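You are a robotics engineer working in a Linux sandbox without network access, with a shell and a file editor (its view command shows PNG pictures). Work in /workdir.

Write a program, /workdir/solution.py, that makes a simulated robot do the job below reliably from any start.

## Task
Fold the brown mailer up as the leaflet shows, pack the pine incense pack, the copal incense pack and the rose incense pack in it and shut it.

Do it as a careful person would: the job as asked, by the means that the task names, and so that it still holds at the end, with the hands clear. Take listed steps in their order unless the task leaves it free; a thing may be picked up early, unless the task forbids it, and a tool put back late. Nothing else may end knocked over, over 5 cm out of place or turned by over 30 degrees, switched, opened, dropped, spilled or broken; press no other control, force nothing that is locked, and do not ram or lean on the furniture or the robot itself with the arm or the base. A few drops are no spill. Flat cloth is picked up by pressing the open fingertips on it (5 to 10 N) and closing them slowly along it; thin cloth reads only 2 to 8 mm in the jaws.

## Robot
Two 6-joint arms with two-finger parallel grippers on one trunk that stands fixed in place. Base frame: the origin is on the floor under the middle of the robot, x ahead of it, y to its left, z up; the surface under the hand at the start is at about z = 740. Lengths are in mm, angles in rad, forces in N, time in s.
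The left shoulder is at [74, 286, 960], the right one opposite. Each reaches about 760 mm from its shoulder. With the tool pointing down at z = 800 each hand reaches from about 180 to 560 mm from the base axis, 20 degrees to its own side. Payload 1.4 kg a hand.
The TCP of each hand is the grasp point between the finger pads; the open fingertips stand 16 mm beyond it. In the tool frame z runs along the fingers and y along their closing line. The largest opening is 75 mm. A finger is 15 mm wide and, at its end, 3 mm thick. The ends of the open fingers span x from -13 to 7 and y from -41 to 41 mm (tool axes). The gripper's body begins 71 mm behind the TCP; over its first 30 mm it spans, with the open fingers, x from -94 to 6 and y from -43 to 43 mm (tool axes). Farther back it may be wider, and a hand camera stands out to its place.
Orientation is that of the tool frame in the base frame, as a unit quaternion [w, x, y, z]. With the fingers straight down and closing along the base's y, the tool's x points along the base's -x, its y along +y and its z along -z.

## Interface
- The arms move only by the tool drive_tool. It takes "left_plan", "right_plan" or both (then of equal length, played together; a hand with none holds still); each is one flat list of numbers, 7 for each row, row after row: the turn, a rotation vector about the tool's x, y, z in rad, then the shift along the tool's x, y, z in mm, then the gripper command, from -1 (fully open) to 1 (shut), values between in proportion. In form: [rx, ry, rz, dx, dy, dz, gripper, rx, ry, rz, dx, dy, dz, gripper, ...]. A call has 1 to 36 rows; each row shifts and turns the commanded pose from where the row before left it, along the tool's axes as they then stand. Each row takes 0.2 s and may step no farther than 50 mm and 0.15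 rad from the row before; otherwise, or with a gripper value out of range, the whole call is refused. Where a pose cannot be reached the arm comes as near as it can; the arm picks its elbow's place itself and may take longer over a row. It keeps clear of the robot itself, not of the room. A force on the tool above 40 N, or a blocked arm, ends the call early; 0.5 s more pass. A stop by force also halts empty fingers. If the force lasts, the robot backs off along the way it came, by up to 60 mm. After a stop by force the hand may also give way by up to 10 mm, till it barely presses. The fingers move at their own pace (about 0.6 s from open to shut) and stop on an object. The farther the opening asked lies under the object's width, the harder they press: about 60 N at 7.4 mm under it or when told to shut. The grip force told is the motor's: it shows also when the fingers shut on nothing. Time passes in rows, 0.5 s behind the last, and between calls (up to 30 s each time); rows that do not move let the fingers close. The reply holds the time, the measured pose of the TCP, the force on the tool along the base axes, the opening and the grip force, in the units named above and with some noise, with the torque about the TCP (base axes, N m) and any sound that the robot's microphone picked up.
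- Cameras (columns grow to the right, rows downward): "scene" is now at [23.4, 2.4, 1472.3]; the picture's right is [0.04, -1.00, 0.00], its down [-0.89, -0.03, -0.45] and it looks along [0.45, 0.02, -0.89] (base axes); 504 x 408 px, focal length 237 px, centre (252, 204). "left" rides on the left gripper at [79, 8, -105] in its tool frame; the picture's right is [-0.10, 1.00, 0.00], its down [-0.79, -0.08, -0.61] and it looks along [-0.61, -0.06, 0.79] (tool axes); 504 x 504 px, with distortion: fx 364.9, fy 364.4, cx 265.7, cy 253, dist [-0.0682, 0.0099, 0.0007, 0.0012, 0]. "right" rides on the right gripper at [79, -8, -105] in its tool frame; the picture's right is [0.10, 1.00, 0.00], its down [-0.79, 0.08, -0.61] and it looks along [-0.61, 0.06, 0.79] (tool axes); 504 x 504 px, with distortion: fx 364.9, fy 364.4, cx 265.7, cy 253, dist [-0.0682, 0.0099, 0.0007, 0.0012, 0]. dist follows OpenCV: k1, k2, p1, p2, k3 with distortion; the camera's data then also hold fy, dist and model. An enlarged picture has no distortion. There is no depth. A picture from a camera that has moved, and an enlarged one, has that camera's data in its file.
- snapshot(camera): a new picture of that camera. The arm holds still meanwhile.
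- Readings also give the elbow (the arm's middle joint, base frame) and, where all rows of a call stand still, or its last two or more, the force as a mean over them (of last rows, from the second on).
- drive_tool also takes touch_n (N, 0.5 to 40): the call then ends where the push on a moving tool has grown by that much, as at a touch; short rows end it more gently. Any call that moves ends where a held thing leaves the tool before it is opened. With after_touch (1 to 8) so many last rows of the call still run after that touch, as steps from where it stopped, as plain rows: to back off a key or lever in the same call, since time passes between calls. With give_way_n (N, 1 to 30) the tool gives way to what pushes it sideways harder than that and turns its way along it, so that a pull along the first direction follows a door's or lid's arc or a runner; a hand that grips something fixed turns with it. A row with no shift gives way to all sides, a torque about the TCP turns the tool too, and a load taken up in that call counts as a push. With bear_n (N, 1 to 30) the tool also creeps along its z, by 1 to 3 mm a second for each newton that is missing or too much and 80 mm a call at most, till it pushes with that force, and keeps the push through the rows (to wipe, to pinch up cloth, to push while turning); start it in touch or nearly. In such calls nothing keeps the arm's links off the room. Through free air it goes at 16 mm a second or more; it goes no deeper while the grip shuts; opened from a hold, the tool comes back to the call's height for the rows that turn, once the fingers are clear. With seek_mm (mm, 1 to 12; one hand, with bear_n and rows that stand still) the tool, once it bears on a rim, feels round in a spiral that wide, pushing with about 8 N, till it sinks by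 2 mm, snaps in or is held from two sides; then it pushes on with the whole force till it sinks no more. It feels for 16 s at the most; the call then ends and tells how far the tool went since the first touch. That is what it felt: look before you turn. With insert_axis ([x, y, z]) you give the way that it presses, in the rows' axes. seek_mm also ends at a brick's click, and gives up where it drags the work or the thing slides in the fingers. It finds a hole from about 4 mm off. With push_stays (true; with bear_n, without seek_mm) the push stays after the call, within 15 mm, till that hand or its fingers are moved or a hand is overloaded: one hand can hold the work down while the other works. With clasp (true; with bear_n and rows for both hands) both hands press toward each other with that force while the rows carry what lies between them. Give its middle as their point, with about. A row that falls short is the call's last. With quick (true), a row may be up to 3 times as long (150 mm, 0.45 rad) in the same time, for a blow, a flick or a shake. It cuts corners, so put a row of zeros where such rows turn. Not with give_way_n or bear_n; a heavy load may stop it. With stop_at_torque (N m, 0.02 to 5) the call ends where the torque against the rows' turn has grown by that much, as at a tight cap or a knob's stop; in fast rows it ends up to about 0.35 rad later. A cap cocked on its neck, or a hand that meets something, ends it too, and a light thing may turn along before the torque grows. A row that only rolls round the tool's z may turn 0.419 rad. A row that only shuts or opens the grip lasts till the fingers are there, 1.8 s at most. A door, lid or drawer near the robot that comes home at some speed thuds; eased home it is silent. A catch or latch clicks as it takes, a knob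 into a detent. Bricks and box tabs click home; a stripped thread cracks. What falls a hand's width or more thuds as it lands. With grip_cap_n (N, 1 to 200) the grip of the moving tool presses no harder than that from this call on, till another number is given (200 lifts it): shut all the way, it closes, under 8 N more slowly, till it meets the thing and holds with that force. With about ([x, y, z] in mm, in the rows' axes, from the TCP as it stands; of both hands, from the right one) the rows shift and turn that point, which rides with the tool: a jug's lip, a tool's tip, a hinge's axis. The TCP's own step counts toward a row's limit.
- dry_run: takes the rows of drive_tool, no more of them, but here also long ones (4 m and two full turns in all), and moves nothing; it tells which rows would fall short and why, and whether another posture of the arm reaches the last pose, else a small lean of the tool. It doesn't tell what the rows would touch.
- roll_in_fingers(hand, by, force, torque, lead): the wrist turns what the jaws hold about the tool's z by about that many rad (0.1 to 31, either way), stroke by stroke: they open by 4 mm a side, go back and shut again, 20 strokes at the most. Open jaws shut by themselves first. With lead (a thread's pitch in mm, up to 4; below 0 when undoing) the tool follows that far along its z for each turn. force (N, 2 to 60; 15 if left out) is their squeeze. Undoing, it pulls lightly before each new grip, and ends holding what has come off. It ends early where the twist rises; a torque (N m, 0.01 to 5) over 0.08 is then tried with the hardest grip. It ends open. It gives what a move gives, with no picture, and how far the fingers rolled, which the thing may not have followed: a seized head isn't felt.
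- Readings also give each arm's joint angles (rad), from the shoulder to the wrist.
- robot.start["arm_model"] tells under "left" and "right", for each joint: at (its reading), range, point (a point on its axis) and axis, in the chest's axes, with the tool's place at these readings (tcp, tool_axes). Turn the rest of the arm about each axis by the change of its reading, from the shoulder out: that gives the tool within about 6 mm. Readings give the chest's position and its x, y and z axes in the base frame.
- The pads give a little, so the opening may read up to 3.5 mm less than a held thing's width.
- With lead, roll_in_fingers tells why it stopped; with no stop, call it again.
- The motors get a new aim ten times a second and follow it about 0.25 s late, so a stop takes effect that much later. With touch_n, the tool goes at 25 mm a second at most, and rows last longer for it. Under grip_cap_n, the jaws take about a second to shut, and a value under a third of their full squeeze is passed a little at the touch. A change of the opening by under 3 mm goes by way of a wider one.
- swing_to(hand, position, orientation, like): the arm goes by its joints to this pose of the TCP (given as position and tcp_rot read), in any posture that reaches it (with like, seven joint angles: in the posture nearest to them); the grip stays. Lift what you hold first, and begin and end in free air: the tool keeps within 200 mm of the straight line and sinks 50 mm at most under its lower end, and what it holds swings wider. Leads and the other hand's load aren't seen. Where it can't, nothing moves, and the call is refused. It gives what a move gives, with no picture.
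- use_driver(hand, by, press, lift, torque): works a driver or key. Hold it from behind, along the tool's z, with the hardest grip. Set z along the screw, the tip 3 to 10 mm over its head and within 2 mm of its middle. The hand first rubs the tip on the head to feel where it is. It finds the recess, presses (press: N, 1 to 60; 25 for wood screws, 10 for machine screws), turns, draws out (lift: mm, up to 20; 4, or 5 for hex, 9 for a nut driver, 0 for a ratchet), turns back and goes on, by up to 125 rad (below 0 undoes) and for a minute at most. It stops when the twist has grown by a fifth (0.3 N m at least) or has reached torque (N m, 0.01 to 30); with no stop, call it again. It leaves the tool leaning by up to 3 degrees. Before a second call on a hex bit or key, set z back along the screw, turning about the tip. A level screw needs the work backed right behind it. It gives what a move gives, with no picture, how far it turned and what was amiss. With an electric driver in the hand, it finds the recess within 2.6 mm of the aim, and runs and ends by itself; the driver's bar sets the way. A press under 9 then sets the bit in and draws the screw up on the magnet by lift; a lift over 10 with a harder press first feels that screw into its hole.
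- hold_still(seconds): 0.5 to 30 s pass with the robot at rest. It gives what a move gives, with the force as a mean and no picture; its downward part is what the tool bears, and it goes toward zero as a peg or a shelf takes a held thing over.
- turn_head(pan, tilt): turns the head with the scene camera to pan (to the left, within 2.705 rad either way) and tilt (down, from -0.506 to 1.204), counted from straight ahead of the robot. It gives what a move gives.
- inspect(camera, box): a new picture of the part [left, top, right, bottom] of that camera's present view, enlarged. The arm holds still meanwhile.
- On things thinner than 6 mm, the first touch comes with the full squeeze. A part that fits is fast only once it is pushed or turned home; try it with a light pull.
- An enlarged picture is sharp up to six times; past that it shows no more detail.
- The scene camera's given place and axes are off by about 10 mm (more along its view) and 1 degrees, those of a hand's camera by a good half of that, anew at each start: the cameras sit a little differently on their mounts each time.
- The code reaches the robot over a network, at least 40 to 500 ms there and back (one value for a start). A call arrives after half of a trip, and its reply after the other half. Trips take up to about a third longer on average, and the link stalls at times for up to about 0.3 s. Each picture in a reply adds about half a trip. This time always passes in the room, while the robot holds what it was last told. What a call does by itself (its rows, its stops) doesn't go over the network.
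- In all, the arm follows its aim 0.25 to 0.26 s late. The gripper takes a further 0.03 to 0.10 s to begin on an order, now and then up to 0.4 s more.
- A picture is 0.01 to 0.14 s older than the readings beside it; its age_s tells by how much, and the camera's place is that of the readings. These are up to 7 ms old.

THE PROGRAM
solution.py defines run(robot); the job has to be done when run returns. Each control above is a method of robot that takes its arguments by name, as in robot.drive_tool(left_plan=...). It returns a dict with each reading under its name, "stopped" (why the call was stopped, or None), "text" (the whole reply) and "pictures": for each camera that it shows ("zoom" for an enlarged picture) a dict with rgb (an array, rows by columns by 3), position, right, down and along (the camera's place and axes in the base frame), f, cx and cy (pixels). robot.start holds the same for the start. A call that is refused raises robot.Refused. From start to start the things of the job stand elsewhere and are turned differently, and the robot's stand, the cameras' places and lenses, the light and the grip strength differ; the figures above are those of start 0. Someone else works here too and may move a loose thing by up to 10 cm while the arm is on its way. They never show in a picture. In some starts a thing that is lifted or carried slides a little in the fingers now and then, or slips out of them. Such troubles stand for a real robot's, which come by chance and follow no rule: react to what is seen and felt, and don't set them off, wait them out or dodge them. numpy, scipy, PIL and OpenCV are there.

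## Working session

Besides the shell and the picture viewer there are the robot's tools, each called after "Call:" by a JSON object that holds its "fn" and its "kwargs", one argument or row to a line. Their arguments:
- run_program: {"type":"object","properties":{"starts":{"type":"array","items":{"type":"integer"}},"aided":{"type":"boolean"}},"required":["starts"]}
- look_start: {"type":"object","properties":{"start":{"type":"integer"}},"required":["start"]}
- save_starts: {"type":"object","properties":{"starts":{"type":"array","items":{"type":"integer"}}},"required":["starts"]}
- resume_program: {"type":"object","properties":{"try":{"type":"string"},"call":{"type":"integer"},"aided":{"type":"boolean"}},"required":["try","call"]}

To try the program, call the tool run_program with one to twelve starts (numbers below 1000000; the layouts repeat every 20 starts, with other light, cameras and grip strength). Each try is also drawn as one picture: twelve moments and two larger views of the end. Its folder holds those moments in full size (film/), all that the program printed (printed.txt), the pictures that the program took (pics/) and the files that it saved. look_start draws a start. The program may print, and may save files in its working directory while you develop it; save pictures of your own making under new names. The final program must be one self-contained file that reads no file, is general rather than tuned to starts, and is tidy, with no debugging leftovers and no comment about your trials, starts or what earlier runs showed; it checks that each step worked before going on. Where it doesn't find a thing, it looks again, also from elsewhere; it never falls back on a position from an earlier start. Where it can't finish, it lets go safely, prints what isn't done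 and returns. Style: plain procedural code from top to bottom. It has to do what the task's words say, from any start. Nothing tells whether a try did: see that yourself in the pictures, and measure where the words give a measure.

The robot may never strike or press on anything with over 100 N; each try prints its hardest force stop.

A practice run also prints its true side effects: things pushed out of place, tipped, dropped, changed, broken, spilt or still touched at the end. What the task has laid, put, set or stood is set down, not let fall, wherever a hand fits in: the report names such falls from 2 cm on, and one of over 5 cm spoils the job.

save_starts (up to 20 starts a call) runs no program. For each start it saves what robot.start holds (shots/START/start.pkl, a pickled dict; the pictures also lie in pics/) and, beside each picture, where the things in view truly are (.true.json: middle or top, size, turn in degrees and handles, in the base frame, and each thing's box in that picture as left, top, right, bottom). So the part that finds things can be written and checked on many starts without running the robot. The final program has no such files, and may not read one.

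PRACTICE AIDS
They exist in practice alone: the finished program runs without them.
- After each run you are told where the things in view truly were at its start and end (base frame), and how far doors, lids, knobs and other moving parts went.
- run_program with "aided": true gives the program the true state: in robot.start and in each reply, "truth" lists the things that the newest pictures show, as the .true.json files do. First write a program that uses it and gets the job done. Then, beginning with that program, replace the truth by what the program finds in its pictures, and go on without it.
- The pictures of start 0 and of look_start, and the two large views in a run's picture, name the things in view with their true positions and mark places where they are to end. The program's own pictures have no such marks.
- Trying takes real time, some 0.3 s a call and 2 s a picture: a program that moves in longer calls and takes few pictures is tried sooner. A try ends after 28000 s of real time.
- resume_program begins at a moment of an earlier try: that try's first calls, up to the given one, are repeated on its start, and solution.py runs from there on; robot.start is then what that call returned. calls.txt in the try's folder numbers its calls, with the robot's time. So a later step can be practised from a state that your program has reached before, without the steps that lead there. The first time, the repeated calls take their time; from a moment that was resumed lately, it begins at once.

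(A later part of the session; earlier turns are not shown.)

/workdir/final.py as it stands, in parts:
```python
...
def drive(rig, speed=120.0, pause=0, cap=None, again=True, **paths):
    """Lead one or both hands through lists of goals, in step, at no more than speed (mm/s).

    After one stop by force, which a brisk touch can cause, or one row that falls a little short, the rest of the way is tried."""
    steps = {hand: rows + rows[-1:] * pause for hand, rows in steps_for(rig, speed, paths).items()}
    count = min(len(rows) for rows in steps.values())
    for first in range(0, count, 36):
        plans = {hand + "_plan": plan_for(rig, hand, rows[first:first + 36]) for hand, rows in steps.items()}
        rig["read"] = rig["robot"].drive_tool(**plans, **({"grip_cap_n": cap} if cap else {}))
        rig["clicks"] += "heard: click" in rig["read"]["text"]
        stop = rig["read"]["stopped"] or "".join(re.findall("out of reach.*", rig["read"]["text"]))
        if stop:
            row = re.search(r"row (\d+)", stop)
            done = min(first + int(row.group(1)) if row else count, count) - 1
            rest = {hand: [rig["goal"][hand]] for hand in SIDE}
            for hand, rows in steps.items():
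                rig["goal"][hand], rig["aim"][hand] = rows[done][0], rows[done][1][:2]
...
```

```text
truly, parts that move: brown mailer front wall turns from 90 (shut) to 0 (open) degrees: -0 at the start, -0 to 108 on the way, 83.1 at the end; brown mailer right front ear turns from 90 (shut) to 0 (open) degrees: -0 at the start, -0 to 113.4 on the way, 89.3 at the end; brown mailer right outer wall turns from 90 (shut) to 0 (open) degrees: -0 at the start, -0.1 to 90.1 on the way, 89.6 at the end; brown mailer left front ear turns from 90 (shut) to 0 (open) degrees: -0 at the start, -0 to 116.7 on the way, 89.4 at the end; brown mailer right wall top turns from 90 (shut) to 0 (open) degrees: -0 at the start, -2 to 94.4 on the way, 88 at the end; brown mailer left outer wall turns from 90 (shut) to 0 (open) degrees: -0 at the start, -0.2 to 90.1 on the way, 89.6 at the end; brown mailer right inner wall turns from 90 (shut) to 0 (open) degrees: -0 at the start, -0.1 to 146.4 on the way, 91.4 at the end; brown mailer back wall turns from 90 (shut) to 0 (open) degrees: -0 at the start, -0.4 to 106 on the way, 91 at the end
The mailer is folded, packed and shut.

start 275: the program ran to its end; ended at 969 s after 518 calls; force stops 2, the hardest at 40 N; side effects: none; picture: runs/084_start275/film.png
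truly, at the start (base frame, mm): brown mailer middle [265.0, -24.0, 741.0], turned -95.0 degrees; pine incense pack middle [282.0, 323.0, 748.0], turned -89.0 degrees; brown mailer inside top [269.0, -24.0, 743.0], turned -95.0 degrees; copal incense pack middle [509.0, -244.0, 748.0], turned -74.0 degrees; rose incense pack middle [450.0, -318.0, 748.0], turned -91.0 degrees; brown mailer left outer wall middle [278.0, 125.0, 741.0], turned to -0.0 degrees (shut 90.0, open 0.0); brown mailer left front ear middle [195.0, 114.0, 741.0], turned to -0.0 degrees (shut 90.0, open 0.0); brown mailer right back ear middle [335.0, -161.0, 741.0], turned to 0.0 degrees (shut 90.0, open 0.0); brown mailer right wall top middle [250.0, -211.0, 741.0], turned to -0.0 degrees (shut 90.0, open 0.0); brown mailer left wall top middle [281.0, 164.0, 741.0], turned to -0.0 degrees (shut 90.0, open 0.0); brown mailer right inner wall middle [246.0, -249.0, 741.0], turned to -0.0 degrees (shut 90.0, open 0.0); brown mailer right outer wall middle [253.0, -172.0, 741.0], turned to -0.0 degrees (shut 90.0, open 0.0); brown mailer left back ear middle [357.0, 100.0, 741.0], turned to 0.0 degrees (shut 90.0, open 0.0); brown mailer right lid wing middle [417.0, -165.0, 741.0], turned to 0.0 degrees (shut 90.0, open 0.0); brown mailer left inner wall middle [284.0, 201.0, 741.0], turned to -0.0 degrees (shut 90.0, open 0.0); brown mailer front wall middle [183.0, -17.0, 741.0], turned to -0.0 degrees (shut 90.0, open 0.0)
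truly, at the end (base frame, mm): brown mailer middle [374.0, 10.0, 741.0], turned -93.0 degrees; pine incense pack middle [380.0, 2.0, 751.0], turned 176.0 degrees; mould wall middle [327.0, -505.0, 763.0], turned -90.0 degrees; mould wall middle [358.0, -505.0, 763.0], turned -90.0 degrees; mould wall middle [296.0, -505.0, 763.0], turned -90.0 degrees; rammer middle [396.0, -505.0, 771.0], turned -90.0 degrees; mould wall middle [265.0, -505.0, 763.0], turned -90.0 degrees; parts rack middle [370.0, -505.0, 749.0], turned -90.0 degrees; rammer middle [436.0, -505.0, 771.0], turned -90.0 degrees; brown mailer right wall top middle [368.0, -100.0, 813.0], turned to 88.9 degrees (shut 90.0, open 0.0); brown mailer left wall top middle [380.0, 120.0, 813.0], turned to 89.9 degrees (shut 90.0, open 0.0); rammer middle [476.0, -505.0, 771.0], turned -90.0 degrees; brown mailer right outer wall middle [368.0, -103.0, 777.0], turned to 89.6 degrees (shut 90.0, open 0.0); brown mailer left front ear middle [349.0, 122.0, 778.0], turned to 89.3 degrees (shut 90.0, open 0.0); brown mailer right front ear middle [337.0, -98.0, 778.0], turned to 89.3 degrees (shut 90.0, open 0.0); brown mailer left outer wall middle [380.0, 123.0, 777.0], turned to 89.6 degrees (shut 90.0, open 0.0)
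truly, parts that move: brown mailer left outer wall turns from 90 (shut) to 0 (open) degrees: -0 at the start, -0.2 to 90.1 on the way, 89.6 at the end; brown mailer left front ear turns from 90 (shut) to 0 (open) degrees: -0 at the start, -0 to 119.7 on the way, 89.3 at the end; brown mailer right back ear turns from 90 (shut) to 0 (open) degrees: 0 at the start, -0.4 to 115.6 on the way, 89.4 at the end; brown mailer right wall top turns from 90 (shut) to 0 (open) degrees: -0 at the start, -2.1 to 90.3 on the way, 88.9 at the end; brown mailer left wall top turns from 90 (shut) to 0 (open) degrees: -0 at the start, -2.1 to 90.8 on the way, 89.9 at the end; brown mailer right inner wall turns from 90 (shut) to 0 (open) degrees: -0 at the start, -0.1 to 148 on the way, 90.5 at the end; brown mailer right outer wall turns from 90 (shut) to 0 (open) degrees: -0 at the start, -0.1 to 90.1 on the way, 89.6 at the end; brown mailer left back ear turns from 90 (shut) to 0 (open) degrees: 0 at the start, -0.6 to 122.3 on the way, 89.4 at the end
The mailer is folded, packed and shut.

start 276: the program ran to its end; ended at 1023 s after 526 calls; force stops 1, the hardest at 40 N; side effects: none; picture: runs/084_start276/film.png
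truly, at the start (base frame, mm): brown mailer middle [318.0, -62.0, 741.0], turned -79.0 degrees; pine incense pack middle [409.0, 241.0, 748.0], turned -53.0 degrees; brown mailer inside top [322.0, -62.0, 743.0], turned -79.0 degrees; copal incense pack middle [547.0, -207.0, 748.0], turned -81.0 degrees; rose incense pack middle [613.0, -298.0, 748.0], turned 102.0 degrees; brown mailer left outer wall middle [289.0, 84.0, 741.0], turned to -0.0 degrees (shut 90.0, open 0.0); brown mailer left front ear middle [213.0, 50.0, 741.0], turned to -0.0 degrees (shut 90.0, open 0.0); brown mailer left wall top middle [281.0, 122.0, 741.0], turned to -0.0 degrees (shut 90.0, open 0.0); brown mailer left inner wall middle [274.0, 159.0, 741.0], turned to -0.0 degrees (shut 90.0, open 0.0); brown mailer left back ear middle [372.0, 82.0, 741.0], turned to 0.0 degrees (shut 90.0, open 0.0); brown mailer front wall middle [237.0, -79.0, 741.0], turned to -0.0 degrees (shut 90.0, open 0.0); mould wall middle [315.0, -455.0, 763.0], turned -90.0 degrees; brown mailer back wall middle [400.0, -46.0, 741.0], turned to -0.0 degrees (shut 90.0, open 0.0); mould wall middle [346.0, -455.0, 763.0], turned -90.0 degrees; brown mailer left lid wing middle [453.0, 95.0, 741.0], turned to 0.0 degrees (shut 90.0, open 0.0); mould wall middle [377.0, -455.0, 763.0], turned -90.0 degrees
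truly, at the end (base frame, mm): brown mailer middle [373.0, 1.0, 741.0], turned -94.0 degrees; pine incense pack middle [382.0, -2.0, 751.0], turned 176.0 degrees; rose incense pack middle [377.0, -5.0, 783.0], turned 176.0 degrees; mould wall middle [315.0, -455.0, 763.0], turned -90.0 degrees; mould wall middle [346.0, -455.0, 763.0], turned -90.0 degrees; mould wall middle [377.0, -455.0, 763.0], turned -90.0 degrees; mould wall middle [408.0, -455.0, 763.0], turned -90.0 degrees; parts rack middle [420.0, -455.0, 749.0], turned -90.0 degrees; rammer middle [446.0, -455.0, 771.0], turned -90.0 degrees; rammer middle [486.0, -455.0, 771.0], turned -90.0 degrees; brown mailer left wall top middle [381.0, 111.0, 813.0], turned to 88.6 degrees (shut 90.0, open 0.0); brown mailer right wall top middle [366.0, -109.0, 813.0], turned to 86.7 degrees (shut 90.0, open 0.0); brown mailer left front ear middle [350.0, 113.0, 777.0], turned to 89.4 degrees (shut 90.0, open 0.0); brown mailer left outer wall middle [381.0, 114.0, 777.0], turned to 89.6 degrees (shut 90.0, open 0.0); brown mailer right outer wall middle [365.0, -112.0, 777.0], turned to 89.6 degrees (shut 90.0, open 0.0); brown mailer right front ear middle [335.0, -107.0, 777.0], turned to 89.4 degrees (shut 90.0, open 0.0)
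truly, parts that move: brown mailer left outer wall turns from 90 (shut) to 0 (open) degrees: -0 at the start, -0.2 to 90.1 on the way, 89.6 at the end; brown mailer left front ear turns from 90 (shut) to 0 (open) degrees: -0 at the start, -1 to 117.1 on the way, 89.4 at the end; brown mailer left wall top turns from 90 (shut) to 0 (open) degrees: -0 at the start, -2 to 92 on the way, 88.6 at the end; brown mailer left inner wall turns from 90 (shut) to 0 (open) degrees: -0 at the start, -0 to 143.9 on the way, 90.9 at the end; brown mailer left back ear turns from 90 (shut) to 0 (open) degrees: 0 at the start, 0 to 122.6 on the way, 89.4 at the end; brown mailer front wall turns from 90 (shut) to 0 (open) degrees: -0 at the start, -0 to 108.9 on the way, 83.8 at the end; brown mailer back wall turns from 90 (shut) to 0 (open) degrees: -0 at the start, -0.9 to 105.7 on the way, 91 at the end; brown mailer left lid wing turns from 90 (shut) to 0 (open) degrees: 0 at the start, 0 to 172 on the way, 93.9 at the end
The mailer is folded, packed and shut.

start 277: the program ran to its end; ended at 964 s after 550 calls; force stops 3, the hardest at 40 N; side effects: none; picture: runs/084_start277/film.png
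truly, at the start (base frame, mm): brown mailer middle [315.0, -191.0, 741.0], turned -76.0 degrees; pine incense pack middle [414.0, 185.0, 748.0], turned -110.0 degrees; brown mailer inside top [318.0, -190.0, 743.0], turned -76.0 degrees; copal incense pack middle [526.0, -356.0, 748.0], turned -90.0 degrees; rose incense pack middle [563.0, -463.0, 748.0], turned 71.0 degrees; brown mailer left inner wall middle [260.0, 28.0, 741.0], turned to -0.0 degrees (shut 90.0, open 0.0); brown mailer left wall top middle [269.0, -9.0, 741.0], turned to -0.0 degrees (shut 90.0, open 0.0); brown mailer right outer wall middle [351.0, -335.0, 741.0], turned to -0.0 degrees (shut 90.0, open 0.0); brown mailer right wall top middle [360.0, -373.0, 741.0], turned to -0.0 degrees (shut 90.0, open 0.0); brown mailer left outer wall middle [278.0, -46.0, 741.0], turned to -0.0 degrees (shut 90.0, open 0.0); brown mailer right front ear middle [267.0, -337.0, 741.0], turned to -0.0 degrees (shut 90.0, open 0.0); brown mailer right inner wall middle [369.0, -410.0, 741.0], turned to -0.0 degrees (shut 90.0, open 0.0); brown mailer right back ear middle [425.0, -298.0, 741.0], turned to 0.0 degrees (shut 90.0, open 0.0); brown mailer left back ear middle [362.0, -44.0, 741.0], turned to 0.0 degrees (shut 90.0, open 0.0); brown mailer left front ear middle [204.0, -84.0, 741.0], turned to -0.0 degrees (shut 90.0, open 0.0); brown mailer front wall middle [234.0, -211.0, 741.0], turned to -0.0 degrees (shut 90.0, open 0.0)
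truly, at the end (base frame, mm): brown mailer middle [378.0, -2.0, 741.0], turned -94.0 degrees; pine incense pack middle [385.0, -9.0, 751.0], turned 175.0 degrees; brown mailer inside top [382.0, -2.0, 743.0], turned -94.0 degrees; brown mailer right wall top middle [370.0, -112.0, 813.0], turned to 86.9 degrees (shut 90.0, open 0.0); brown mailer left wall top middle [386.0, 108.0, 813.0], turned to 88.1 degrees (shut 90.0, open 0.0); blue t-shirt middle [489.0, 490.0, 742.0], its own corners (two of the hem, then the upper outer ends) [[229.0, 672.0, 742.0], [229.0, 308.0, 743.0], [616.0, 215.0, 743.0], [616.0, 765.0, 743.0]], the middle of its top edge [713.0, 490.0, 742.0], 100% lying open; brown mailer right outer wall middle [370.0, -115.0, 777.0], turned to 89.6 degrees (shut 90.0, open 0.0); brown mailer left front ear middle [356.0, 110.0, 777.0], turned to 89.4 degrees (shut 90.0, open 0.0); brown mailer left outer wall middle [386.0, 111.0, 777.0], turned to 89.6 degrees (shut 90.0, open 0.0); brown mailer right front ear middle [340.0, -110.0, 777.0], turned to 89.4 degrees (shut 90.0, open 0.0); brown mailer right inner wall middle [370.0, -108.0, 778.0], turned to 92.5 degrees (shut 90.0, open 0.0); brown mailer right lid wing middle [373.0, -102.0, 785.0], turned to 92.9 degrees (shut 90.0, open 0.0); brown mailer left inner wall middle [385.0, 104.0, 778.0], turned to 91.3 degrees (shut 90.0, open 0.0); brown mailer left lid wing middle [388.0, 99.0, 785.0], turned to 92.7 degrees (shut 90.0, open 0.0); mould wall middle [346.0, -605.0, 763.0], turned -90.0 degrees; mould wall middle [315.0, -605.0, 763.0], turned -90.0 degrees
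truly, parts that move: brown mailer left inner wall turns from 90 (shut) to 0 (open) degrees: -0 at the start, -0.8 to 139.9 on the way, 91.3 at the end; brown mailer left wall top turns from 90 (shut) to 0 (open) degrees: -0 at the start, -2 to 92 on the way, 88.1 at the end; brown mailer right outer wall turns from 90 (shut) to 0 (open) degrees: -0 at the start, -0.2 to 90.1 on the way, 89.6 at the end; brown mailer right wall top turns from 90 (shut) to 0 (open) degrees: -0 at the start, -3.1 to 90.9 on the way, 86.9 at the end; brown mailer left outer wall turns from 90 (shut) to 0 (open) degrees: -0 at the start, -0.2 to 90.4 on the way, 89.6 at the end; brown mailer right front ear turns from 90 (shut) to 0 (open) degrees: -0 at the start, -0 to 112.7 on the way, 89.4 at the end; brown mailer right inner wall turns from 90 (shut) to 0 (open) degrees: -0 at the start, -0 to 147.6 on the way, 92.5 at the end; brown mailer right back ear turns from 90 (shut) to 0 (open) degrees: 0 at the start, 0 to 114 on the way, 89.4 at the end
The mailer is folded, packed and shut.

start 278: the program ran to its end; ended at 925 s after 494 calls; force stops 1, the hardest at 40 N; side effects: none; picture: runs/084_start278/film.png
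truly, at the start (base frame, mm): brown mailer middle [314.0, 29.0, 741.0], turned -79.0 degrees; pine incense pack middle [361.0, 328.0, 748.0], turned -89.0 degrees; brown mailer inside top [318.0, 30.0, 743.0], turned -79.0 degrees; copal incense pack middle [570.0, -182.0, 748.0], turned -103.0 degrees; rose incense pack middle [576.0, -272.0, 748.0], turned 101.0 degrees; brown mailer right inner wall middle [359.0, -192.0, 741.0], turned to -0.0 degrees (shut 90.0, open 0.0); brown mailer right wall top middle [352.0, -155.0, 741.0], turned to -0.0 degrees (shut 90.0, open 0.0); brown mailer right outer wall middle [344.0, -117.0, 741.0], turned to -0.0 degrees (shut 90.0, open 0.0); brown mailer right back ear middle [420.0, -83.0, 741.0], turned to 0.0 degrees (shut 90.0, open 0.0); brown mailer right front ear middle [261.0, -115.0, 741.0], turned to -0.0 degrees (shut 90.0, open 0.0); brown mailer left outer wall middle [285.0, 175.0, 741.0], turned to -0.0 degrees (shut 90.0, open 0.0); brown mailer left wall top middle [277.0, 213.0, 741.0], turned to -0.0 degrees (shut 90.0, open 0.0); brown mailer left back ear middle [368.0, 174.0, 741.0], turned to 0.0 degrees (shut 90.0, open 0.0); brown mailer left front ear middle [209.0, 141.0, 741.0], turned to -0.0 degrees (shut 90.0, open 0.0); brown mailer left inner wall middle [269.0, 250.0, 741.0], turned to -0.0 degrees (shut 90.0, open 0.0); brown mailer right lid wing middle [500.0, -64.0, 741.0], turned to 0.0 degrees (shut 90.0, open 0.0)
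truly, at the end (base frame, mm): brown mailer middle [381.0, 7.0, 741.0], turned -92.0 degrees; pine incense pack middle [388.0, 0.0, 751.0], turned 177.0 degrees; brown mailer inside top [385.0, 7.0, 743.0], turned -92.0 degrees; mould wall middle [346.0, -455.0, 763.0], turned -90.0 degrees; mould wall middle [315.0, -455.0, 763.0], turned -90.0 degrees; mould wall middle [377.0, -455.0, 763.0], turned -90.0 degrees; mould wall middle [408.0, -455.0, 763.0], turned -90.0 degrees; rammer middle [446.0, -455.0, 771.0], turned -90.0 degrees; parts rack middle [420.0, -455.0, 749.0], turned -90.0 degrees; rammer middle [486.0, -455.0, 771.0], turned -90.0 degrees; brown mailer left wall top middle [384.0, 117.0, 813.0], turned to 86.2 degrees (shut 90.0, open 0.0); brown mailer right wall top middle [377.0, -103.0, 813.0], turned to 86.1 degrees (shut 90.0, open 0.0); rammer middle [526.0, -455.0, 771.0], turned -90.0 degrees; brown mailer left front ear middle [354.0, 118.0, 777.0], turned to 89.4 degrees (shut 90.0, open 0.0); brown mailer left outer wall middle [384.0, 120.0, 777.0], turned to 89.6 degrees (shut 90.0, open 0.0); brown mailer right outer wall middle [377.0, -107.0, 777.0], turned to 89.6 degrees (shut 90.0, open 0.0)
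truly, parts that move: brown mailer right inner wall turns from 90 (shut) to 0 (open) degrees: -0 at the start, -0 to 146.6 on the way, 93.3 at the end; brown mailer right wall top turns from 90 (shut) to 0 (open) degrees: -0 at the start, -2.2 to 90.4 on the way, 86.1 at the end; brown mailer right outer wall turns from 90 (shut) to 0 (open) degrees: -0 at the start, -0.1 to 90.2 on the way, 89.6 at the end; brown mailer right back ear turns from 90 (shut) to 0 (open) degrees: 0 at the start, 0 to 114 on the way, 89.4 at the end; brown mailer right front ear turns from 90 (shut) to 0 (open) degrees: -0 at the start, -0 to 110.8 on the way, 89.4 at the end; brown mailer left outer wall turns from 90 (shut) to 0 (open) degrees: -0 at the start, -0.1 to 90.1 on the way, 89.6 at the end; brown mailer left wall top turns from 90 (shut) to 0 (open) degrees: -0 at the start, -2 to 89.4 on the way, 86.2 at the end; brown mailer left back ear turns from 90 (shut) to 0 (open) degrees: 0 at the start, 0 to 116.8 on the way, 89.4 at the end
The mailer is folded, packed and shut.

start 279: the program ran to its end; ended at 901 s after 525 calls; force stops 2, the hardest at 40 N; side effects: none; picture: runs/084_start279/film.png
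truly, at the start (base frame, mm): brown mailer middle [312.0, -91.0, 741.0], turned -89.0 degrees; pine incense pack middle [390.0, 238.0, 748.0], turned -112.0 degrees; brown mailer inside top [316.0, -91.0, 743.0], turned -89.0 degrees; copal incense pack middle [543.0, -291.0, 748.0], turned -92.0 degrees; rose incense pack middle [519.0, -360.0, 748.0], turned -81.0 degrees; brown mailer left front ear middle [229.0, 38.0, 741.0], turned to -0.0 degrees (shut 90.0, open 0.0); brown mailer left outer wall middle [310.0, 58.0, 741.0], turned to -0.0 degrees (shut 90.0, open 0.0); brown mailer left wall top middle [309.0, 97.0, 741.0], turned to -0.0 degrees (shut 90.0, open 0.0); brown mailer front wall middle [229.0, -92.0, 741.0], turned to -0.0 degrees (shut 90.0, open 0.0); brown mailer left back ear middle [391.0, 41.0, 741.0], turned to 0.0 degrees (shut 90.0, open 0.0); brown mailer left inner wall middle [308.0, 135.0, 741.0], turned to -0.0 degrees (shut 90.0, open 0.0); brown mailer back wall middle [395.0, -89.0, 741.0], turned to -0.0 degrees (shut 90.0, open 0.0); brown mailer right wall top middle [316.0, -279.0, 741.0], turned to -0.0 degrees (shut 90.0, open 0.0); brown mailer right outer wall middle [315.0, -240.0, 741.0], turned to -0.0 degrees (shut 90.0, open 0.0); brown mailer right inner wall middle [316.0, -317.0, 741.0], turned to -0.0 degrees (shut 90.0, open 0.0); brown mailer left lid wing middle [473.0, 40.0, 741.0], turned to 0.0 degrees (shut 90.0, open 0.0)
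truly, at the end (base frame, mm): brown mailer middle [379.0, -1.0, 741.0], turned -93.0 degrees; pine incense pack middle [386.0, 2.0, 751.0], turned 178.0 degrees; mould wall middle [346.0, -555.0, 763.0], turned -90.0 degrees; mould wall middle [315.0, -555.0, 763.0], turned -90.0 degrees; mould wall middle [377.0, -555.0, 763.0], turned -90.0 degrees; brown mailer right wall top middle [373.0, -111.0, 813.0], turned to 87.4 degrees (shut 90.0, open 0.0); brown mailer left wall top middle [386.0, 109.0, 813.0], turned to 86.4 degrees (shut 90.0, open 0.0); mould wall middle [408.0, -555.0, 763.0], turned -90.0 degrees; brown mailer left front ear middle [356.0, 111.0, 777.0], turned to 89.4 degrees (shut 90.0, open 0.0); brown mailer right outer wall middle [373.0, -114.0, 777.0], turned to 89.6 degrees (shut 90.0, open 0.0); brown mailer right front ear middle [343.0, -109.0, 777.0], turned to 89.4 degrees (shut 90.0, open 0.0); brown mailer left outer wall middle [386.0, 112.0, 777.0], turned to 89.6 degrees (shut 90.0, open 0.0); brown mailer right inner wall middle [373.0, -107.0, 778.0], turned to 92.0 degrees (shut 90.0, open 0.0); rammer middle [446.0, -555.0, 771.0], turned -90.0 degrees; brown mailer left inner wall middle [386.0, 105.0, 778.0], turned to 93.0 degrees (shut 90.0, open 0.0); parts rack middle [420.0, -555.0, 749.0], turned -90.0 degrees
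truly, parts that move: brown mailer left front ear turns from 90 (shut) to 0 (open) degrees: -0 at the start, -0 to 112 on the way, 89.4 at the end; brown mailer left outer wall turns from 90 (shut) to 0 (open) degrees: -0 at the start, -0.1 to 91.5 on the way, 89.6 at the end; brown mailer left wall top turns from 90 (shut) to 0 (open) degrees: -0 at the start, -2.7 to 92.7 on the way, 86.4 at the end; brown mailer front wall turns from 90 (shut) to 0 (open) degrees: -0 at the start, -0 to 111.5 on the way, 85.3 at the end; brown mailer left back ear turns from 90 (shut) to 0 (open) degrees: 0 at the start, 0 to 112.1 on the way, 89.4 at the end; brown mailer left inner wall turns from 90 (shut) to 0 (open) degrees: -0 at the start, -0 to 146 on the way, 93 at the end; brown mailer back wall turns from 90 (shut) to 0 (open) degrees: -0 at the start, -0.5 to 104.9 on the way, 91 at the end; brown mailer right wall top turns from 90 (shut) to 0 (open) degrees: -0 at the start, -0.6 to 92.5 on the way, 87.4 at the end
The mailer is folded, packed and shut.

start 281: the program ran to its end; ended at 102 s after 65 calls; force stops 0; side effects: none; picture: runs/084_start281/film.png
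truly, at the start (base frame, mm): brown mailer middle [293.0, 70.0, 741.0], turned -98.0 degrees; pine incense pack middle [364.0, 391.0, 748.0], turned -75.0 degrees; brown mailer inside top [297.0, 69.0, 743.0], turned -98.0 degrees; copal incense pack middle [475.0, -159.0, 748.0], turned -84.0 degrees; rose incense pack middle [424.0, -254.0, 748.0], turned 80.0 degrees; brown mailer right back ear middle [355.0, -72.0, 741.0], turned to 0.0 degrees (shut 90.0, open 0.0); brown mailer right outer wall middle [272.0, -78.0, 741.0], turned to -0.0 degrees (shut 90.0, open 0.0); brown mailer right wall top middle [266.0, -116.0, 741.0], turned to -0.0 degrees (shut 90.0, open 0.0); brown mailer right inner wall middle [261.0, -154.0, 741.0], turned to -0.0 degrees (shut 90.0, open 0.0); brown mailer right lid wing middle [437.0, -80.0, 741.0], turned to 0.0 degrees (shut 90.0, open 0.0); brown mailer left outer wall middle [315.0, 217.0, 741.0], turned to -0.0 degrees (shut 90.0, open 0.0); brown mailer left wall top middle [320.0, 255.0, 741.0], turned to -0.0 degrees (shut 90.0, open 0.0); brown mailer right front ear middle [194.0, -48.0, 741.0], turned to -0.0 degrees (shut 90.0, open 0.0); brown mailer left back ear middle [393.0, 187.0, 741.0], turned to 0.0 degrees (shut 90.0, open 0.0); brown mailer left inner wall middle [326.0, 293.0, 741.0], turned to -0.0 degrees (shut 90.0, open 0.0); brown mailer back wall middle [376.0, 58.0, 741.0], turned to -0.0 degrees (shut 90.0, open 0.0)
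truly, at the end (base frame, mm): brown mailer middle [293.0, 70.0, 741.0], turned -98.0 degrees; pine incense pack middle [364.0, 391.0, 748.0], turned -75.0 degrees; brown mailer inside top [297.0, 69.0, 743.0], turned -98.0 degrees; copal incense pack middle [475.0, -159.0, 748.0], turned -84.0 degrees; rose incense pack middle [424.0, -254.0, 748.0], turned 80.0 degrees; mould wall middle [265.0, -405.0, 763.0], turned -90.0 degrees; mould wall middle [296.0, -405.0, 763.0], turned -90.0 degrees; mould wall middle [327.0, -405.0, 763.0], turned -90.0 degrees; mould wall middle [358.0, -405.0, 763.0], turned -90.0 degrees; rammer middle [396.0, -405.0, 771.0], turned -90.0 degrees; parts rack middle [370.0, -405.0, 749.0], turned -90.0 degrees; rammer middle [436.0, -405.0, 771.0], turned -90.0 degrees; brown mailer left inner wall middle [326.0, 293.0, 741.0], turned to -0.0 degrees (shut 90.0, open 0.0); rammer middle [476.0, -405.0, 771.0], turned -90.0 degrees; brown mailer left wall top middle [320.0, 255.0, 741.0], turned to -0.0 degrees (shut 90.0, open 0.0); blue t-shirt middle [439.0, 690.0, 742.0], its own corners (two of the hem, then the upper outer ends) [[179.0, 872.0, 742.0], [179.0, 508.0, 743.0], [566.0, 416.0, 743.0], [566.0, 965.0, 743.0]], the middle of its top edge [663.0, 690.0, 742.0], 100% lying open
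truly, parts that move: brown mailer right back ear turns from 90 (shut) to 0 (open) degrees: 0 at the start, 0 to 0 on the way, 0 at the end; brown mailer right outer wall turns from 90 (shut) to 0 (open) degrees: -0 at the start, -0 to -0 on the way, -0 at the end; brown mailer right wall top turns from 90 (shut) to 0 (open) degrees: -0 at the start, -0 to -0 on the way, -0 at the end; brown mailer right inner wall turns from 90 (shut) to 0 (open) degrees: -0 at the start, -0 to -0 on the way, -0 at the end; brown mailer right lid wing turns from 90 (shut) to 0 (open) degrees: 0 at the start, 0 to 0 on the way, 0 at the end; brown mailer left outer wall turns from 90 (shut) to 0 (open) degrees: -0 at the start, -0 to -0 on the way, -0 at the end; brown mailer left wall top turns from 90 (shut) to 0 (open) degrees: -0 at the start, -0 to -0 on the way, -0 at the end; brown mailer right front ear turns from 90 (shut) to 0 (open) degrees: -0 at the start, -0 to -0 on the way, -0 at the end
Stopped: not all three packs are seen
Not done: folding the walls, squaring the tray, packing the incense, folding the wings and the tuck flap, shutting the lid

start 284: the program ran to its end; ended at 907 s after 516 calls; force stops 1, the hardest at 40 N; side effects: none; picture: runs/084_start284/film.png
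truly, at the start (base frame, mm): brown mailer middle [353.0, -4.0, 741.0], turned -89.0 degrees; pine incense pack middle [460.0, 311.0, 748.0], turned -107.0 degrees; brown mailer inside top [357.0, -3.0, 743.0], turned -89.0 degrees; copal incense pack middle [556.0, -210.0, 748.0], turned -102.0 degrees; rose incense pack middle [509.0, -299.0, 748.0], turned 102.0 degrees; mould wall middle [315.0, -455.0, 763.0], turned -90.0 degrees; mould wall middle [346.0, -455.0, 763.0], turned -90.0 degrees; mould wall middle [377.0, -455.0, 763.0], turned -90.0 degrees; mould wall middle [408.0, -455.0, 763.0], turned -90.0 degrees; rammer middle [446.0, -455.0, 771.0], turned -90.0 degrees; parts rack middle [420.0, -455.0, 749.0], turned -90.0 degrees; brown mailer left front ear middle [270.0, 126.0, 741.0], turned to -0.0 degrees (shut 90.0, open 0.0); brown mailer left outer wall middle [351.0, 145.0, 741.0], turned to -0.0 degrees (shut 90.0, open 0.0); brown mailer left wall top middle [350.0, 184.0, 741.0], turned to -0.0 degrees (shut 90.0, open 0.0); rammer middle [486.0, -455.0, 771.0], turned -90.0 degrees; brown mailer front wall middle [271.0, -5.0, 741.0], turned to -0.0 degrees (shut 90.0, open 0.0)
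truly, at the end (base frame, mm): brown mailer middle [376.0, 2.0, 741.0], turned -93.0 degrees; pine incense pack middle [386.0, -2.0, 751.0], turned 177.0 degrees; mould wall middle [315.0, -455.0, 763.0], turned -90.0 degrees; mould wall middle [346.0, -455.0, 763.0], turned -90.0 degrees; mould wall middle [377.0, -455.0, 763.0], turned -90.0 degrees; mould wall middle [408.0, -455.0, 763.0], turned -90.0 degrees; rammer middle [446.0, -455.0, 771.0], turned -90.0 degrees; parts rack middle [420.0, -455.0, 749.0], turned -90.0 degrees; rammer middle [486.0, -455.0, 771.0], turned -90.0 degrees; brown mailer right wall top middle [369.0, -108.0, 813.0], turned to 87.5 degrees (shut 90.0, open 0.0); brown mailer left wall top middle [382.0, 112.0, 813.0], turned to 87.1 degrees (shut 90.0, open 0.0); rammer middle [526.0, -455.0, 771.0], turned -90.0 degrees; brown mailer right outer wall middle [369.0, -111.0, 777.0], turned to 89.6 degrees (shut 90.0, open 0.0); brown mailer left front ear middle [353.0, 114.0, 777.0], turned to 89.4 degrees (shut 90.0, open 0.0); brown mailer right front ear middle [340.0, -106.0, 777.0], turned to 89.4 degrees (shut 90.0, open 0.0); brown mailer left outer wall middle [382.0, 115.0, 777.0], turned to 89.6 degrees (shut 90.0, open 0.0)
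truly, parts that move: brown mailer left front ear turns from 90 (shut) to 0 (open) degrees: -0 at the start, -0 to 110.3 on the way, 89.4 at the end; brown mailer left outer wall turns from 90 (shut) to 0 (open) degrees: -0 at the start, -0.2 to 90.1 on the way, 89.6 at the end; brown mailer left wall top turns from 90 (shut) to 0 (open) degrees: -0 at the start, -3.1 to 91.5 on the way, 87.1 at the end; brown mailer front wall turns from 90 (shut) to 0 (open) degrees: -0 at the start, -0 to 110 on the way, 85.4 at the end; brown mailer right inner wall turns from 90 (shut) to 0 (open) degrees: -0 at the start, -0 to 149.2 on the way, 91.9 at the end; brown mailer left inner wall turns from 90 (shut) to 0 (open) degrees: -0 at the start, -0 to 146.4 on the way, 92.3 at the end; brown mailer right wall top turns from 90 (shut) to 0 (open) degrees: -0 at the start, -2.7 to 89.9 on the way, 87.5 at the end; brown mailer left back ear turns from 90 (shut) to 0 (open) degrees: 0 at the start, -0.1 to 116.2 on the way, 89.5 at the end
The mailer is folded, packed and shut.

start 286: the program ran to its end; ended at 1055 s after 510 calls; force stops 2, the hardest at 40 N; side effects: none; picture: runs/084_start286/film.png
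truly, at the start (base frame, mm): brown mailer middle [357.0, 61.0, 741.0], turned -95.0 degrees; pine incense pack middle [392.0, 395.0, 748.0], turned -60.0 degrees; brown mailer inside top [361.0, 61.0, 743.0], turned -95.0 degrees; copal incense pack middle [500.0, -152.0, 748.0], turned -90.0 degrees; rose incense pack middle [519.0, -214.0, 748.0], turned -89.0 degrees; mould wall middle [346.0, -405.0, 763.0], turned -90.0 degrees; mould wall middle [377.0, -405.0, 763.0], turned -90.0 degrees; mould wall middle [315.0, -405.0, 763.0], turned -90.0 degrees; mould wall middle [408.0, -405.0, 763.0], turned -90.0 degrees; brown mailer left front ear middle [287.0, 198.0, 741.0], turned to -0.0 degrees (shut 90.0, open 0.0); brown mailer front wall middle [274.0, 68.0, 741.0], turned to -0.0 degrees (shut 90.0, open 0.0); rammer middle [446.0, -405.0, 771.0], turned -90.0 degrees; brown mailer left outer wall middle [370.0, 209.0, 741.0], turned to -0.0 degrees (shut 90.0, open 0.0); parts rack middle [420.0, -405.0, 749.0], turned -90.0 degrees; rammer middle [486.0, -405.0, 771.0], turned -90.0 degrees; brown mailer left wall top middle [373.0, 248.0, 741.0], turned to -0.0 degrees (shut 90.0, open 0.0)
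truly, at the end (base frame, mm): brown mailer middle [432.0, -168.0, 741.0], turned -94.0 degrees; pine incense pack middle [438.0, -159.0, 751.0], turned 176.0 degrees; copal incense pack middle [439.0, -152.0, 767.0], turned -18.0 degrees; rose incense pack middle [435.0, -154.0, 783.0], turned -10.0 degrees; brown mailer right lid wing middle [422.0, -268.0, 827.0], turned to 93.8 degrees (shut 90.0, open 0.0); brown mailer right wall top middle [425.0, -278.0, 813.0], turned to 80.6 degrees (shut 90.0, open 0.0); mould wall middle [346.0, -405.0, 763.0], turned -90.0 degrees; mould wall middle [315.0, -405.0, 763.0], turned -90.0 degrees; mould wall middle [377.0, -405.0, 763.0], turned -90.0 degrees; brown mailer right front ear middle [391.0, -276.0, 779.0], turned to 89.3 degrees (shut 90.0, open 0.0); mould wall middle [408.0, -405.0, 763.0], turned -90.0 degrees; brown mailer right outer wall middle [424.0, -281.0, 777.0], turned to 89.7 degrees (shut 90.0, open 0.0); brown mailer right inner wall middle [425.0, -274.0, 779.0], turned to 98.7 degrees (shut 90.0, open 0.0); rammer middle [446.0, -405.0, 771.0], turned -90.0 degrees; brown mailer tuck flap middle [385.0, -165.0, 865.0], turned to 69.2 degrees (shut 90.0, open 0.0); parts rack middle [420.0, -405.0, 749.0], turned -90.0 degrees
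truly, parts that move: brown mailer left front ear turns from 90 (shut) to 0 (open) degrees: -0 at the start, -0 to 110.6 on the way, 89.3 at the end; brown mailer front wall turns from 90 (shut) to 0 (open) degrees: -0 at the start, -0 to 109 on the way, 79.6 at the end; brown mailer left outer wall turns from 90 (shut) to 0 (open) degrees: -0 at the start, -0.1 to 90.1 on the way, 89.7 at the end; brown mailer left wall top turns from 90 (shut) to 0 (open) degrees: -0 at the start, -2 to 91 on the way, 80.5 at the end; brown mailer left inner wall turns from 90 (shut) to 0 (open) degrees: -0 at the start, -0 to 147.3 on the way, 98.8 at the end; brown mailer left back ear turns from 90 (shut) to 0 (open) degrees: 0 at the start, -0.2 to 115.3 on the way, 89.4 at the end; brown mailer back wall turns from 90 (shut) to 0 (open) degrees: -0 at the start, -0.8 to 107 on the way, 90.6 at the end; brown mailer left lid wing turns from 90 (shut) to 0 (open) degrees: 0 at the start, -0.1 to 172 on the way, 89 at the end
Stopped: the tuck flap didn't go in behind the front wall
Not done: shutting the lid

start 288: the program ran to its end; ended at 1066 s after 529 calls; force stops 2, the hardest at 40 N; side effects: none; picture: runs/084_start288/film.png
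truly, at the start (base frame, mm): brown mailer middle [307.0, 23.0, 741.0], turned -80.0 degrees; pine incense pack middle [469.0, 274.0, 748.0], turned -106.0 degrees; brown mailer inside top [311.0, 23.0, 743.0], turned -80.0 degrees; copal incense pack middle [509.0, -173.0, 748.0], turned -78.0 degrees; rose incense pack middle [535.0, -290.0, 748.0], turned 65.0 degrees; brown mailer right inner wall middle [347.0, -199.0, 741.0], turned to -0.0 degrees (shut 90.0, open 0.0); brown mailer right wall top middle [340.0, -162.0, 741.0], turned to -0.0 degrees (shut 90.0, open 0.0); brown mailer right outer wall middle [333.0, -124.0, 741.0], turned to -0.0 degrees (shut 90.0, open 0.0); brown mailer right back ear middle [410.0, -92.0, 741.0], turned to 0.0 degrees (shut 90.0, open 0.0); brown mailer right front ear middle [250.0, -120.0, 741.0], turned to -0.0 degrees (shut 90.0, open 0.0); brown mailer left outer wall middle [280.0, 169.0, 741.0], turned to -0.0 degrees (shut 90.0, open 0.0); brown mailer left back ear middle [364.0, 166.0, 741.0], turned to 0.0 degrees (shut 90.0, open 0.0); brown mailer left wall top middle [273.0, 208.0, 741.0], turned to -0.0 degrees (shut 90.0, open 0.0); brown mailer left front ear middle [203.0, 137.0, 741.0], turned to -0.0 degrees (shut 90.0, open 0.0); brown mailer right lid wing middle [490.0, -74.0, 741.0], turned to 0.0 degrees (shut 90.0, open 0.0); brown mailer back wall middle [388.0, 37.0, 741.0], turned to -0.0 degrees (shut 90.0, open 0.0)
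truly, at the end (base frame, mm): brown mailer middle [378.0, 2.0, 741.0], turned -93.0 degrees; pine incense pack middle [385.0, -6.0, 751.0], turned 177.0 degrees; mould wall middle [315.0, -455.0, 763.0], turned -90.0 degrees; mould wall middle [346.0, -455.0, 763.0], turned -90.0 degrees; mould wall middle [377.0, -455.0, 763.0], turned -90.0 degrees; mould wall middle [408.0, -455.0, 763.0], turned -90.0 degrees; rammer middle [446.0, -455.0, 771.0], turned -90.0 degrees; parts rack middle [420.0, -455.0, 749.0], turned -90.0 degrees; rammer middle [486.0, -455.0, 771.0], turned -90.0 degrees; brown mailer right wall top middle [372.0, -108.0, 813.0], turned to 86.5 degrees (shut 90.0, open 0.0); brown mailer left wall top middle [383.0, 112.0, 813.0], turned to 88.9 degrees (shut 90.0, open 0.0); rammer middle [526.0, -455.0, 771.0], turned -90.0 degrees; brown mailer right outer wall middle [372.0, -112.0, 777.0], turned to 89.6 degrees (shut 90.0, open 0.0); brown mailer right front ear middle [341.0, -107.0, 778.0], turned to 89.3 degrees (shut 90.0, open 0.0); brown mailer left front ear middle [352.0, 113.0, 778.0], turned to 89.3 degrees (shut 90.0, open 0.0); brown mailer left outer wall middle [383.0, 115.0, 777.0], turned to 89.6 degrees (shut 90.0, open 0.0)
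truly, parts that move: brown mailer right inner wall turns from 90 (shut) to 0 (open) degrees: -0 at the start, -0.1 to 146.3 on the way, 92.9 at the end; brown mailer right wall top turns from 90 (shut) to 0 (open) degrees: -0 at the start, -2.1 to 90.4 on the way, 86.5 at the end; brown mailer right outer wall turns from 90 (shut) to 0 (open) degrees: -0 at the start, -0.2 to 90.1 on the way, 89.6 at the end; brown mailer right back ear turns from 90 (shut) to 0 (open) degrees: 0 at the start, 0 to 111.2 on the way, 89.4 at the end; brown mailer right front ear turns from 90 (shut) to 0 (open) degrees: -0 at the start, -0 to 111 on the way, 89.3 at the end; brown mailer left outer wall turns from 90 (shut) to 0 (open) degrees: -0 at the start, -0.2 to 90.1 on the way, 89.6 at the end; brown mailer left back ear turns from 90 (shut) to 0 (open) degrees: 0 at the start, 0 to 118.9 on the way, 89.4 at the end; brown mailer left wall top turns from 90 (shut) to 0 (open) degrees: -0 at the start, -2.3 to 91.6 on the way, 88.9 at the end
The mailer is folded, packed and shut.
```

```bash
cd /workdir; cat src/g_packsee.py | sed -n 1,116p; grep -n "def find_packs" -A12 src/h_pack.py; A=$(ls runs/084_start281/pics | grep zoom.png | tail -3 | sed 's/.png//'); echo $A; python3 mont.py 084_start281 $A; cp /tmp/a.png /tmp/b.png; B=$(ls runs/084_start286/pics | grep zoom.png | tail -6 | sed 's/.png//'); echo $B; python3 mont.py 084_start286 $B; tail -42 runs/084_start286/calls.txt | tr '\n' ';' | sed 's/drive_tool/d/g'
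```

```text
# ---------------------------------------------------------------- finding the packs
# A pack's place is (x, y, turn of its length).

PACK = vec(172, 36, 16)
PLAN_STEP = 4.0
PLAN = np.stack(np.broadcast_arrays(np.arange(100, 760, PLAN_STEP), np.arange(-660, 660, PLAN_STEP)[:, None], TABLE), -1)


def ramp(value, low, high):
    return np.clip((value - low) / (high - low), 0, 1)


def off_green(view):
    """The logarithms of a picture's red, green and blue, less those of the green table."""
    soft = np.log(cv2.GaussianBlur(view["rgb"].astype(np.float32), (0, 0), 1.0) + 4)
    green = soft[..., 1] - (soft[..., 0] + soft[..., 2]) / 2
    green[(soft[..., 1] < 3.6) | (soft[..., 2] > soft[..., 1])] = 0
    return np.moveaxis(soft - np.median(soft[green > np.percentile(green, 94)], 0), -1, 0)


def pack_map(view):
    """How much each pixel looks like a pack: lighter and a little warmer than the green table."""
    r, g, b = off_green(view)
    return ramp(g, 0.1, 0.3) * ramp(r - g, 0.04, 0.14) * ramp(r - b, 0.46, 0.36) * (0.3 + 0.7 * ramp(r - b, 0.08, 0.18))


def pack_pattern(along, across):
    """Weights for points about a pack's middle: its body counts for it, a band round it against it."""
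    body = ramp(abs(along), 88, 84) * ramp(abs(across), 20, 16)
    band = ramp(abs(along), 104, 100) * ramp(abs(across), 30, 26) - body
    return body / body.sum() - band / band.sum()


def pack_points(view, place):
    """The pixels of a pack and of a band round it, and how far along and across the pack they lie.

    Its outline is made by the top edges on the sides away from the camera, and by the bottom edges on the others."""
    along, across = np.meshgrid(np.arange(-104, 105, 2.0), np.arange(-30, 31, 2.0))
    eye = in_box(place, view["p"])
    away = np.where(abs(along) - abs(across) > (PACK[0] - PACK[1]) / 2, along * (along - eye[0]), across * (across - eye[1])) > 0
    return project(view, in_room(place, np.stack([along, across, PACK[2] * away], -1))), along, across


def fit_pack(view, likeness, place):
    """The place near a guess where a pack matches the picture best, and how well it does."""
    pattern = pack_pattern(*pack_points(view, place)[1:])

    def match(place):
        return (sample(likeness, pack_points(view, place)[0], 0.3) * pattern).sum()

    for scale in (7, 3, 1.5, 0.7, 0.3):
        for step in (np.r_[rz(place[2])[:2, 0], 0], np.r_[rz(place[2])[:2, 1], 0] * min(3 / scale, 1), vec(0, 0, 0.7) * min(3 / scale, 1)):
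            place = max((place + step * scale * move for move in (0, -1, 1, -2, 2)), key=match)
    return place, match(place)


def by_far_end(view, place):
    """A pack's place, corrected along its length by the end that lies away from a camera close by."""
    end = -np.sign(in_box(place, view["p"])[0])
    along, across = np.meshgrid(np.arange(50, 122.0), np.arange(-12, 13, 2.0))
    pale = sample(view["rgb"][..., 2].astype(np.float32),
                  project(view, in_room(place, np.stack([end * along, across, 0 * along + PACK[2]], -1))), 0)
    drops = np.median(pale[:, :-4] - pale[:, 4:], 0)
    if drops.max() < 0.18 * np.median(pale[:, :10]):
        return place
    return vec(*in_room(place, (end * (53 + drops.argmax() - PACK[0] / 2), 0, 0))[:2], place[2])


def standing_out(view, likeness, place):
    """How well something that matches a pack is set off on all four sides, as parts of other things are not."""
    pixels, along, across = pack_points(view, place)
    body = pack_pattern(along, across) > 0
    seen, pale = sample(likeness, pixels, 0.3), sample(view["rgb"].min(-1).astype(np.float32), pixels, 0)
    sides = [~body & side for side in (along > 88, along < -88, across > 20, across < -20)]
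    beyond = sample(likeness, project(view, in_room(place, [[[(end * x, y, 8) for y in (-6, 0, 6)] for x in range(88, 136, 4)]
                                                            for end in (-1, 1)])), 0)
    if beyond.max(2).min(1).max() > 0.42:
        return -1.0
    on_pale_ground = max(pale[side].mean() for side in sides) > 0.84 * pale[body].mean()
    return seen[body].mean() - max(seen[side].mean() for side in sides) - 0.3 * on_pale_ground


def plan_of(view, image, height, outside):
    return sample(image.astype(np.float32), project(view, PLAN + (0, 0, height)), outside)


def packs_in(view, known):
    """The places of the packs in a picture, the best match first; one that lies at a known place needn't stand out."""
    likeness = pack_map(view)
    plan = plan_of(view, likeness, PACK[2] / 2, 0.3)
    x, y = np.meshgrid(*[np.arange(-108, 109, PLAN_STEP)] * 2)
    turns = np.arange(-90, 90, 5.0)
    matches = np.array([cv2.filter2D(plan, -1, pack_pattern(x * cos(a) + y * sin(a), y * cos(a) - x * sin(a)).astype(np.float32))
                        for a in turns])
    found = []
    while matches.max() > 0.3 and len(found) < 10:
        k, row, column = np.unravel_index(matches.argmax(), matches.shape)
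        guess = vec(*PLAN[row, column, :2], turns[k])
        place, match = fit_pack(view, likeness, guess)
        familiar = any((abs(in_box(other, (*place[:2], 0))[:2]) < (30, 12)).all() for other in known)
        found.append((place, (match + (0.55 if familiar else standing_out(view, likeness, place))) / 2))
        for spent in (guess, place):
            matches[:, (abs(in_box(spent, PLAN)[..., :2]) < (110, 27)).all(-1)] = 0
    DEBUG("   packs", *["%s %.2f" % pack for pack in found if pack[1] > 0.25])
    return [place for place, match in sorted(found, key=lambda pack: -pack[1]) if match > 0.4]


def next_pack(view, packs):
    """Pine, then copal, then rose: of their paper bands copal's is the bluest and rose's the reddest."""
    red, _, blue = off_green(view)

    def redness(place):
        pixels, along, across = pack_points(view, place)
        return np.percentile(sample(red - blue, pixels, 1)[(abs(along) < 72) & (abs(across) < 9)], 12)
175:def find_packs(rig, count):
176-    """The head's view of the table and the packs that lie outside the mailer; a second look is made with the arms elsewhere."""
177-    for wider in (0, 60):
178-        travel(rig, pause=1, **{hand: park_pose(hand, wider) for hand in SIDE})
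179-        view = look_down(rig, vec(400, rig["box"][1], TABLE), 600)
180-        packs = [place for place in packs_in(view, rig["packs"])
181-                 if (abs(in_box(rig["box"], (*place[:2], 0))[:2]) > (85, 135)).any()][:count]
182-        if len(packs) == count:
183-            rig["packs"] = list(packs)
184-            break
185-    return view, packs
186-
187-
076_zoom 079_zoom 081_zoom
477_zoom 496_zoom 519_zoom 543_zoom 564_zoom 565_zoom
469 974.6 s d;470 975.9 s d;471 977.1 s d;472 978.2 s d;473 979.3 s d;474 980.4 s d;475 981.5 s d;476 982.6 s d;477 984.2 s d;478 985.9 s d;479 988.1 s d;480 989.8 s d;481 991.1 s d;482 992.4 s d;483 993.9 s d;484 995.8 s d;485 997.7 s d;486 1002.2 s d;487 1002.6 s inspect;488 1008.5 s d;489 1009.8 s d;490 1010.9 s d;491 1013.0 s d;492 1017.1 s d;493 1018.4 s d;494 1019.6 s d;495 1022.3 s d;496 1024.6 s d;497 1026.4 s d;498 1028.7 s d;499 1030.8 s d;500 1031.9 s d;501 1034.6 s d;502 1036.7 s d;503 1038.8 s d;504 1039.9 s d;505 1042.6 s d;506 1044.7 s d;507 1048.7 s d;508 1049.0 s inspect;509 1050.8 s inspect;510 1054.7 s d;
```

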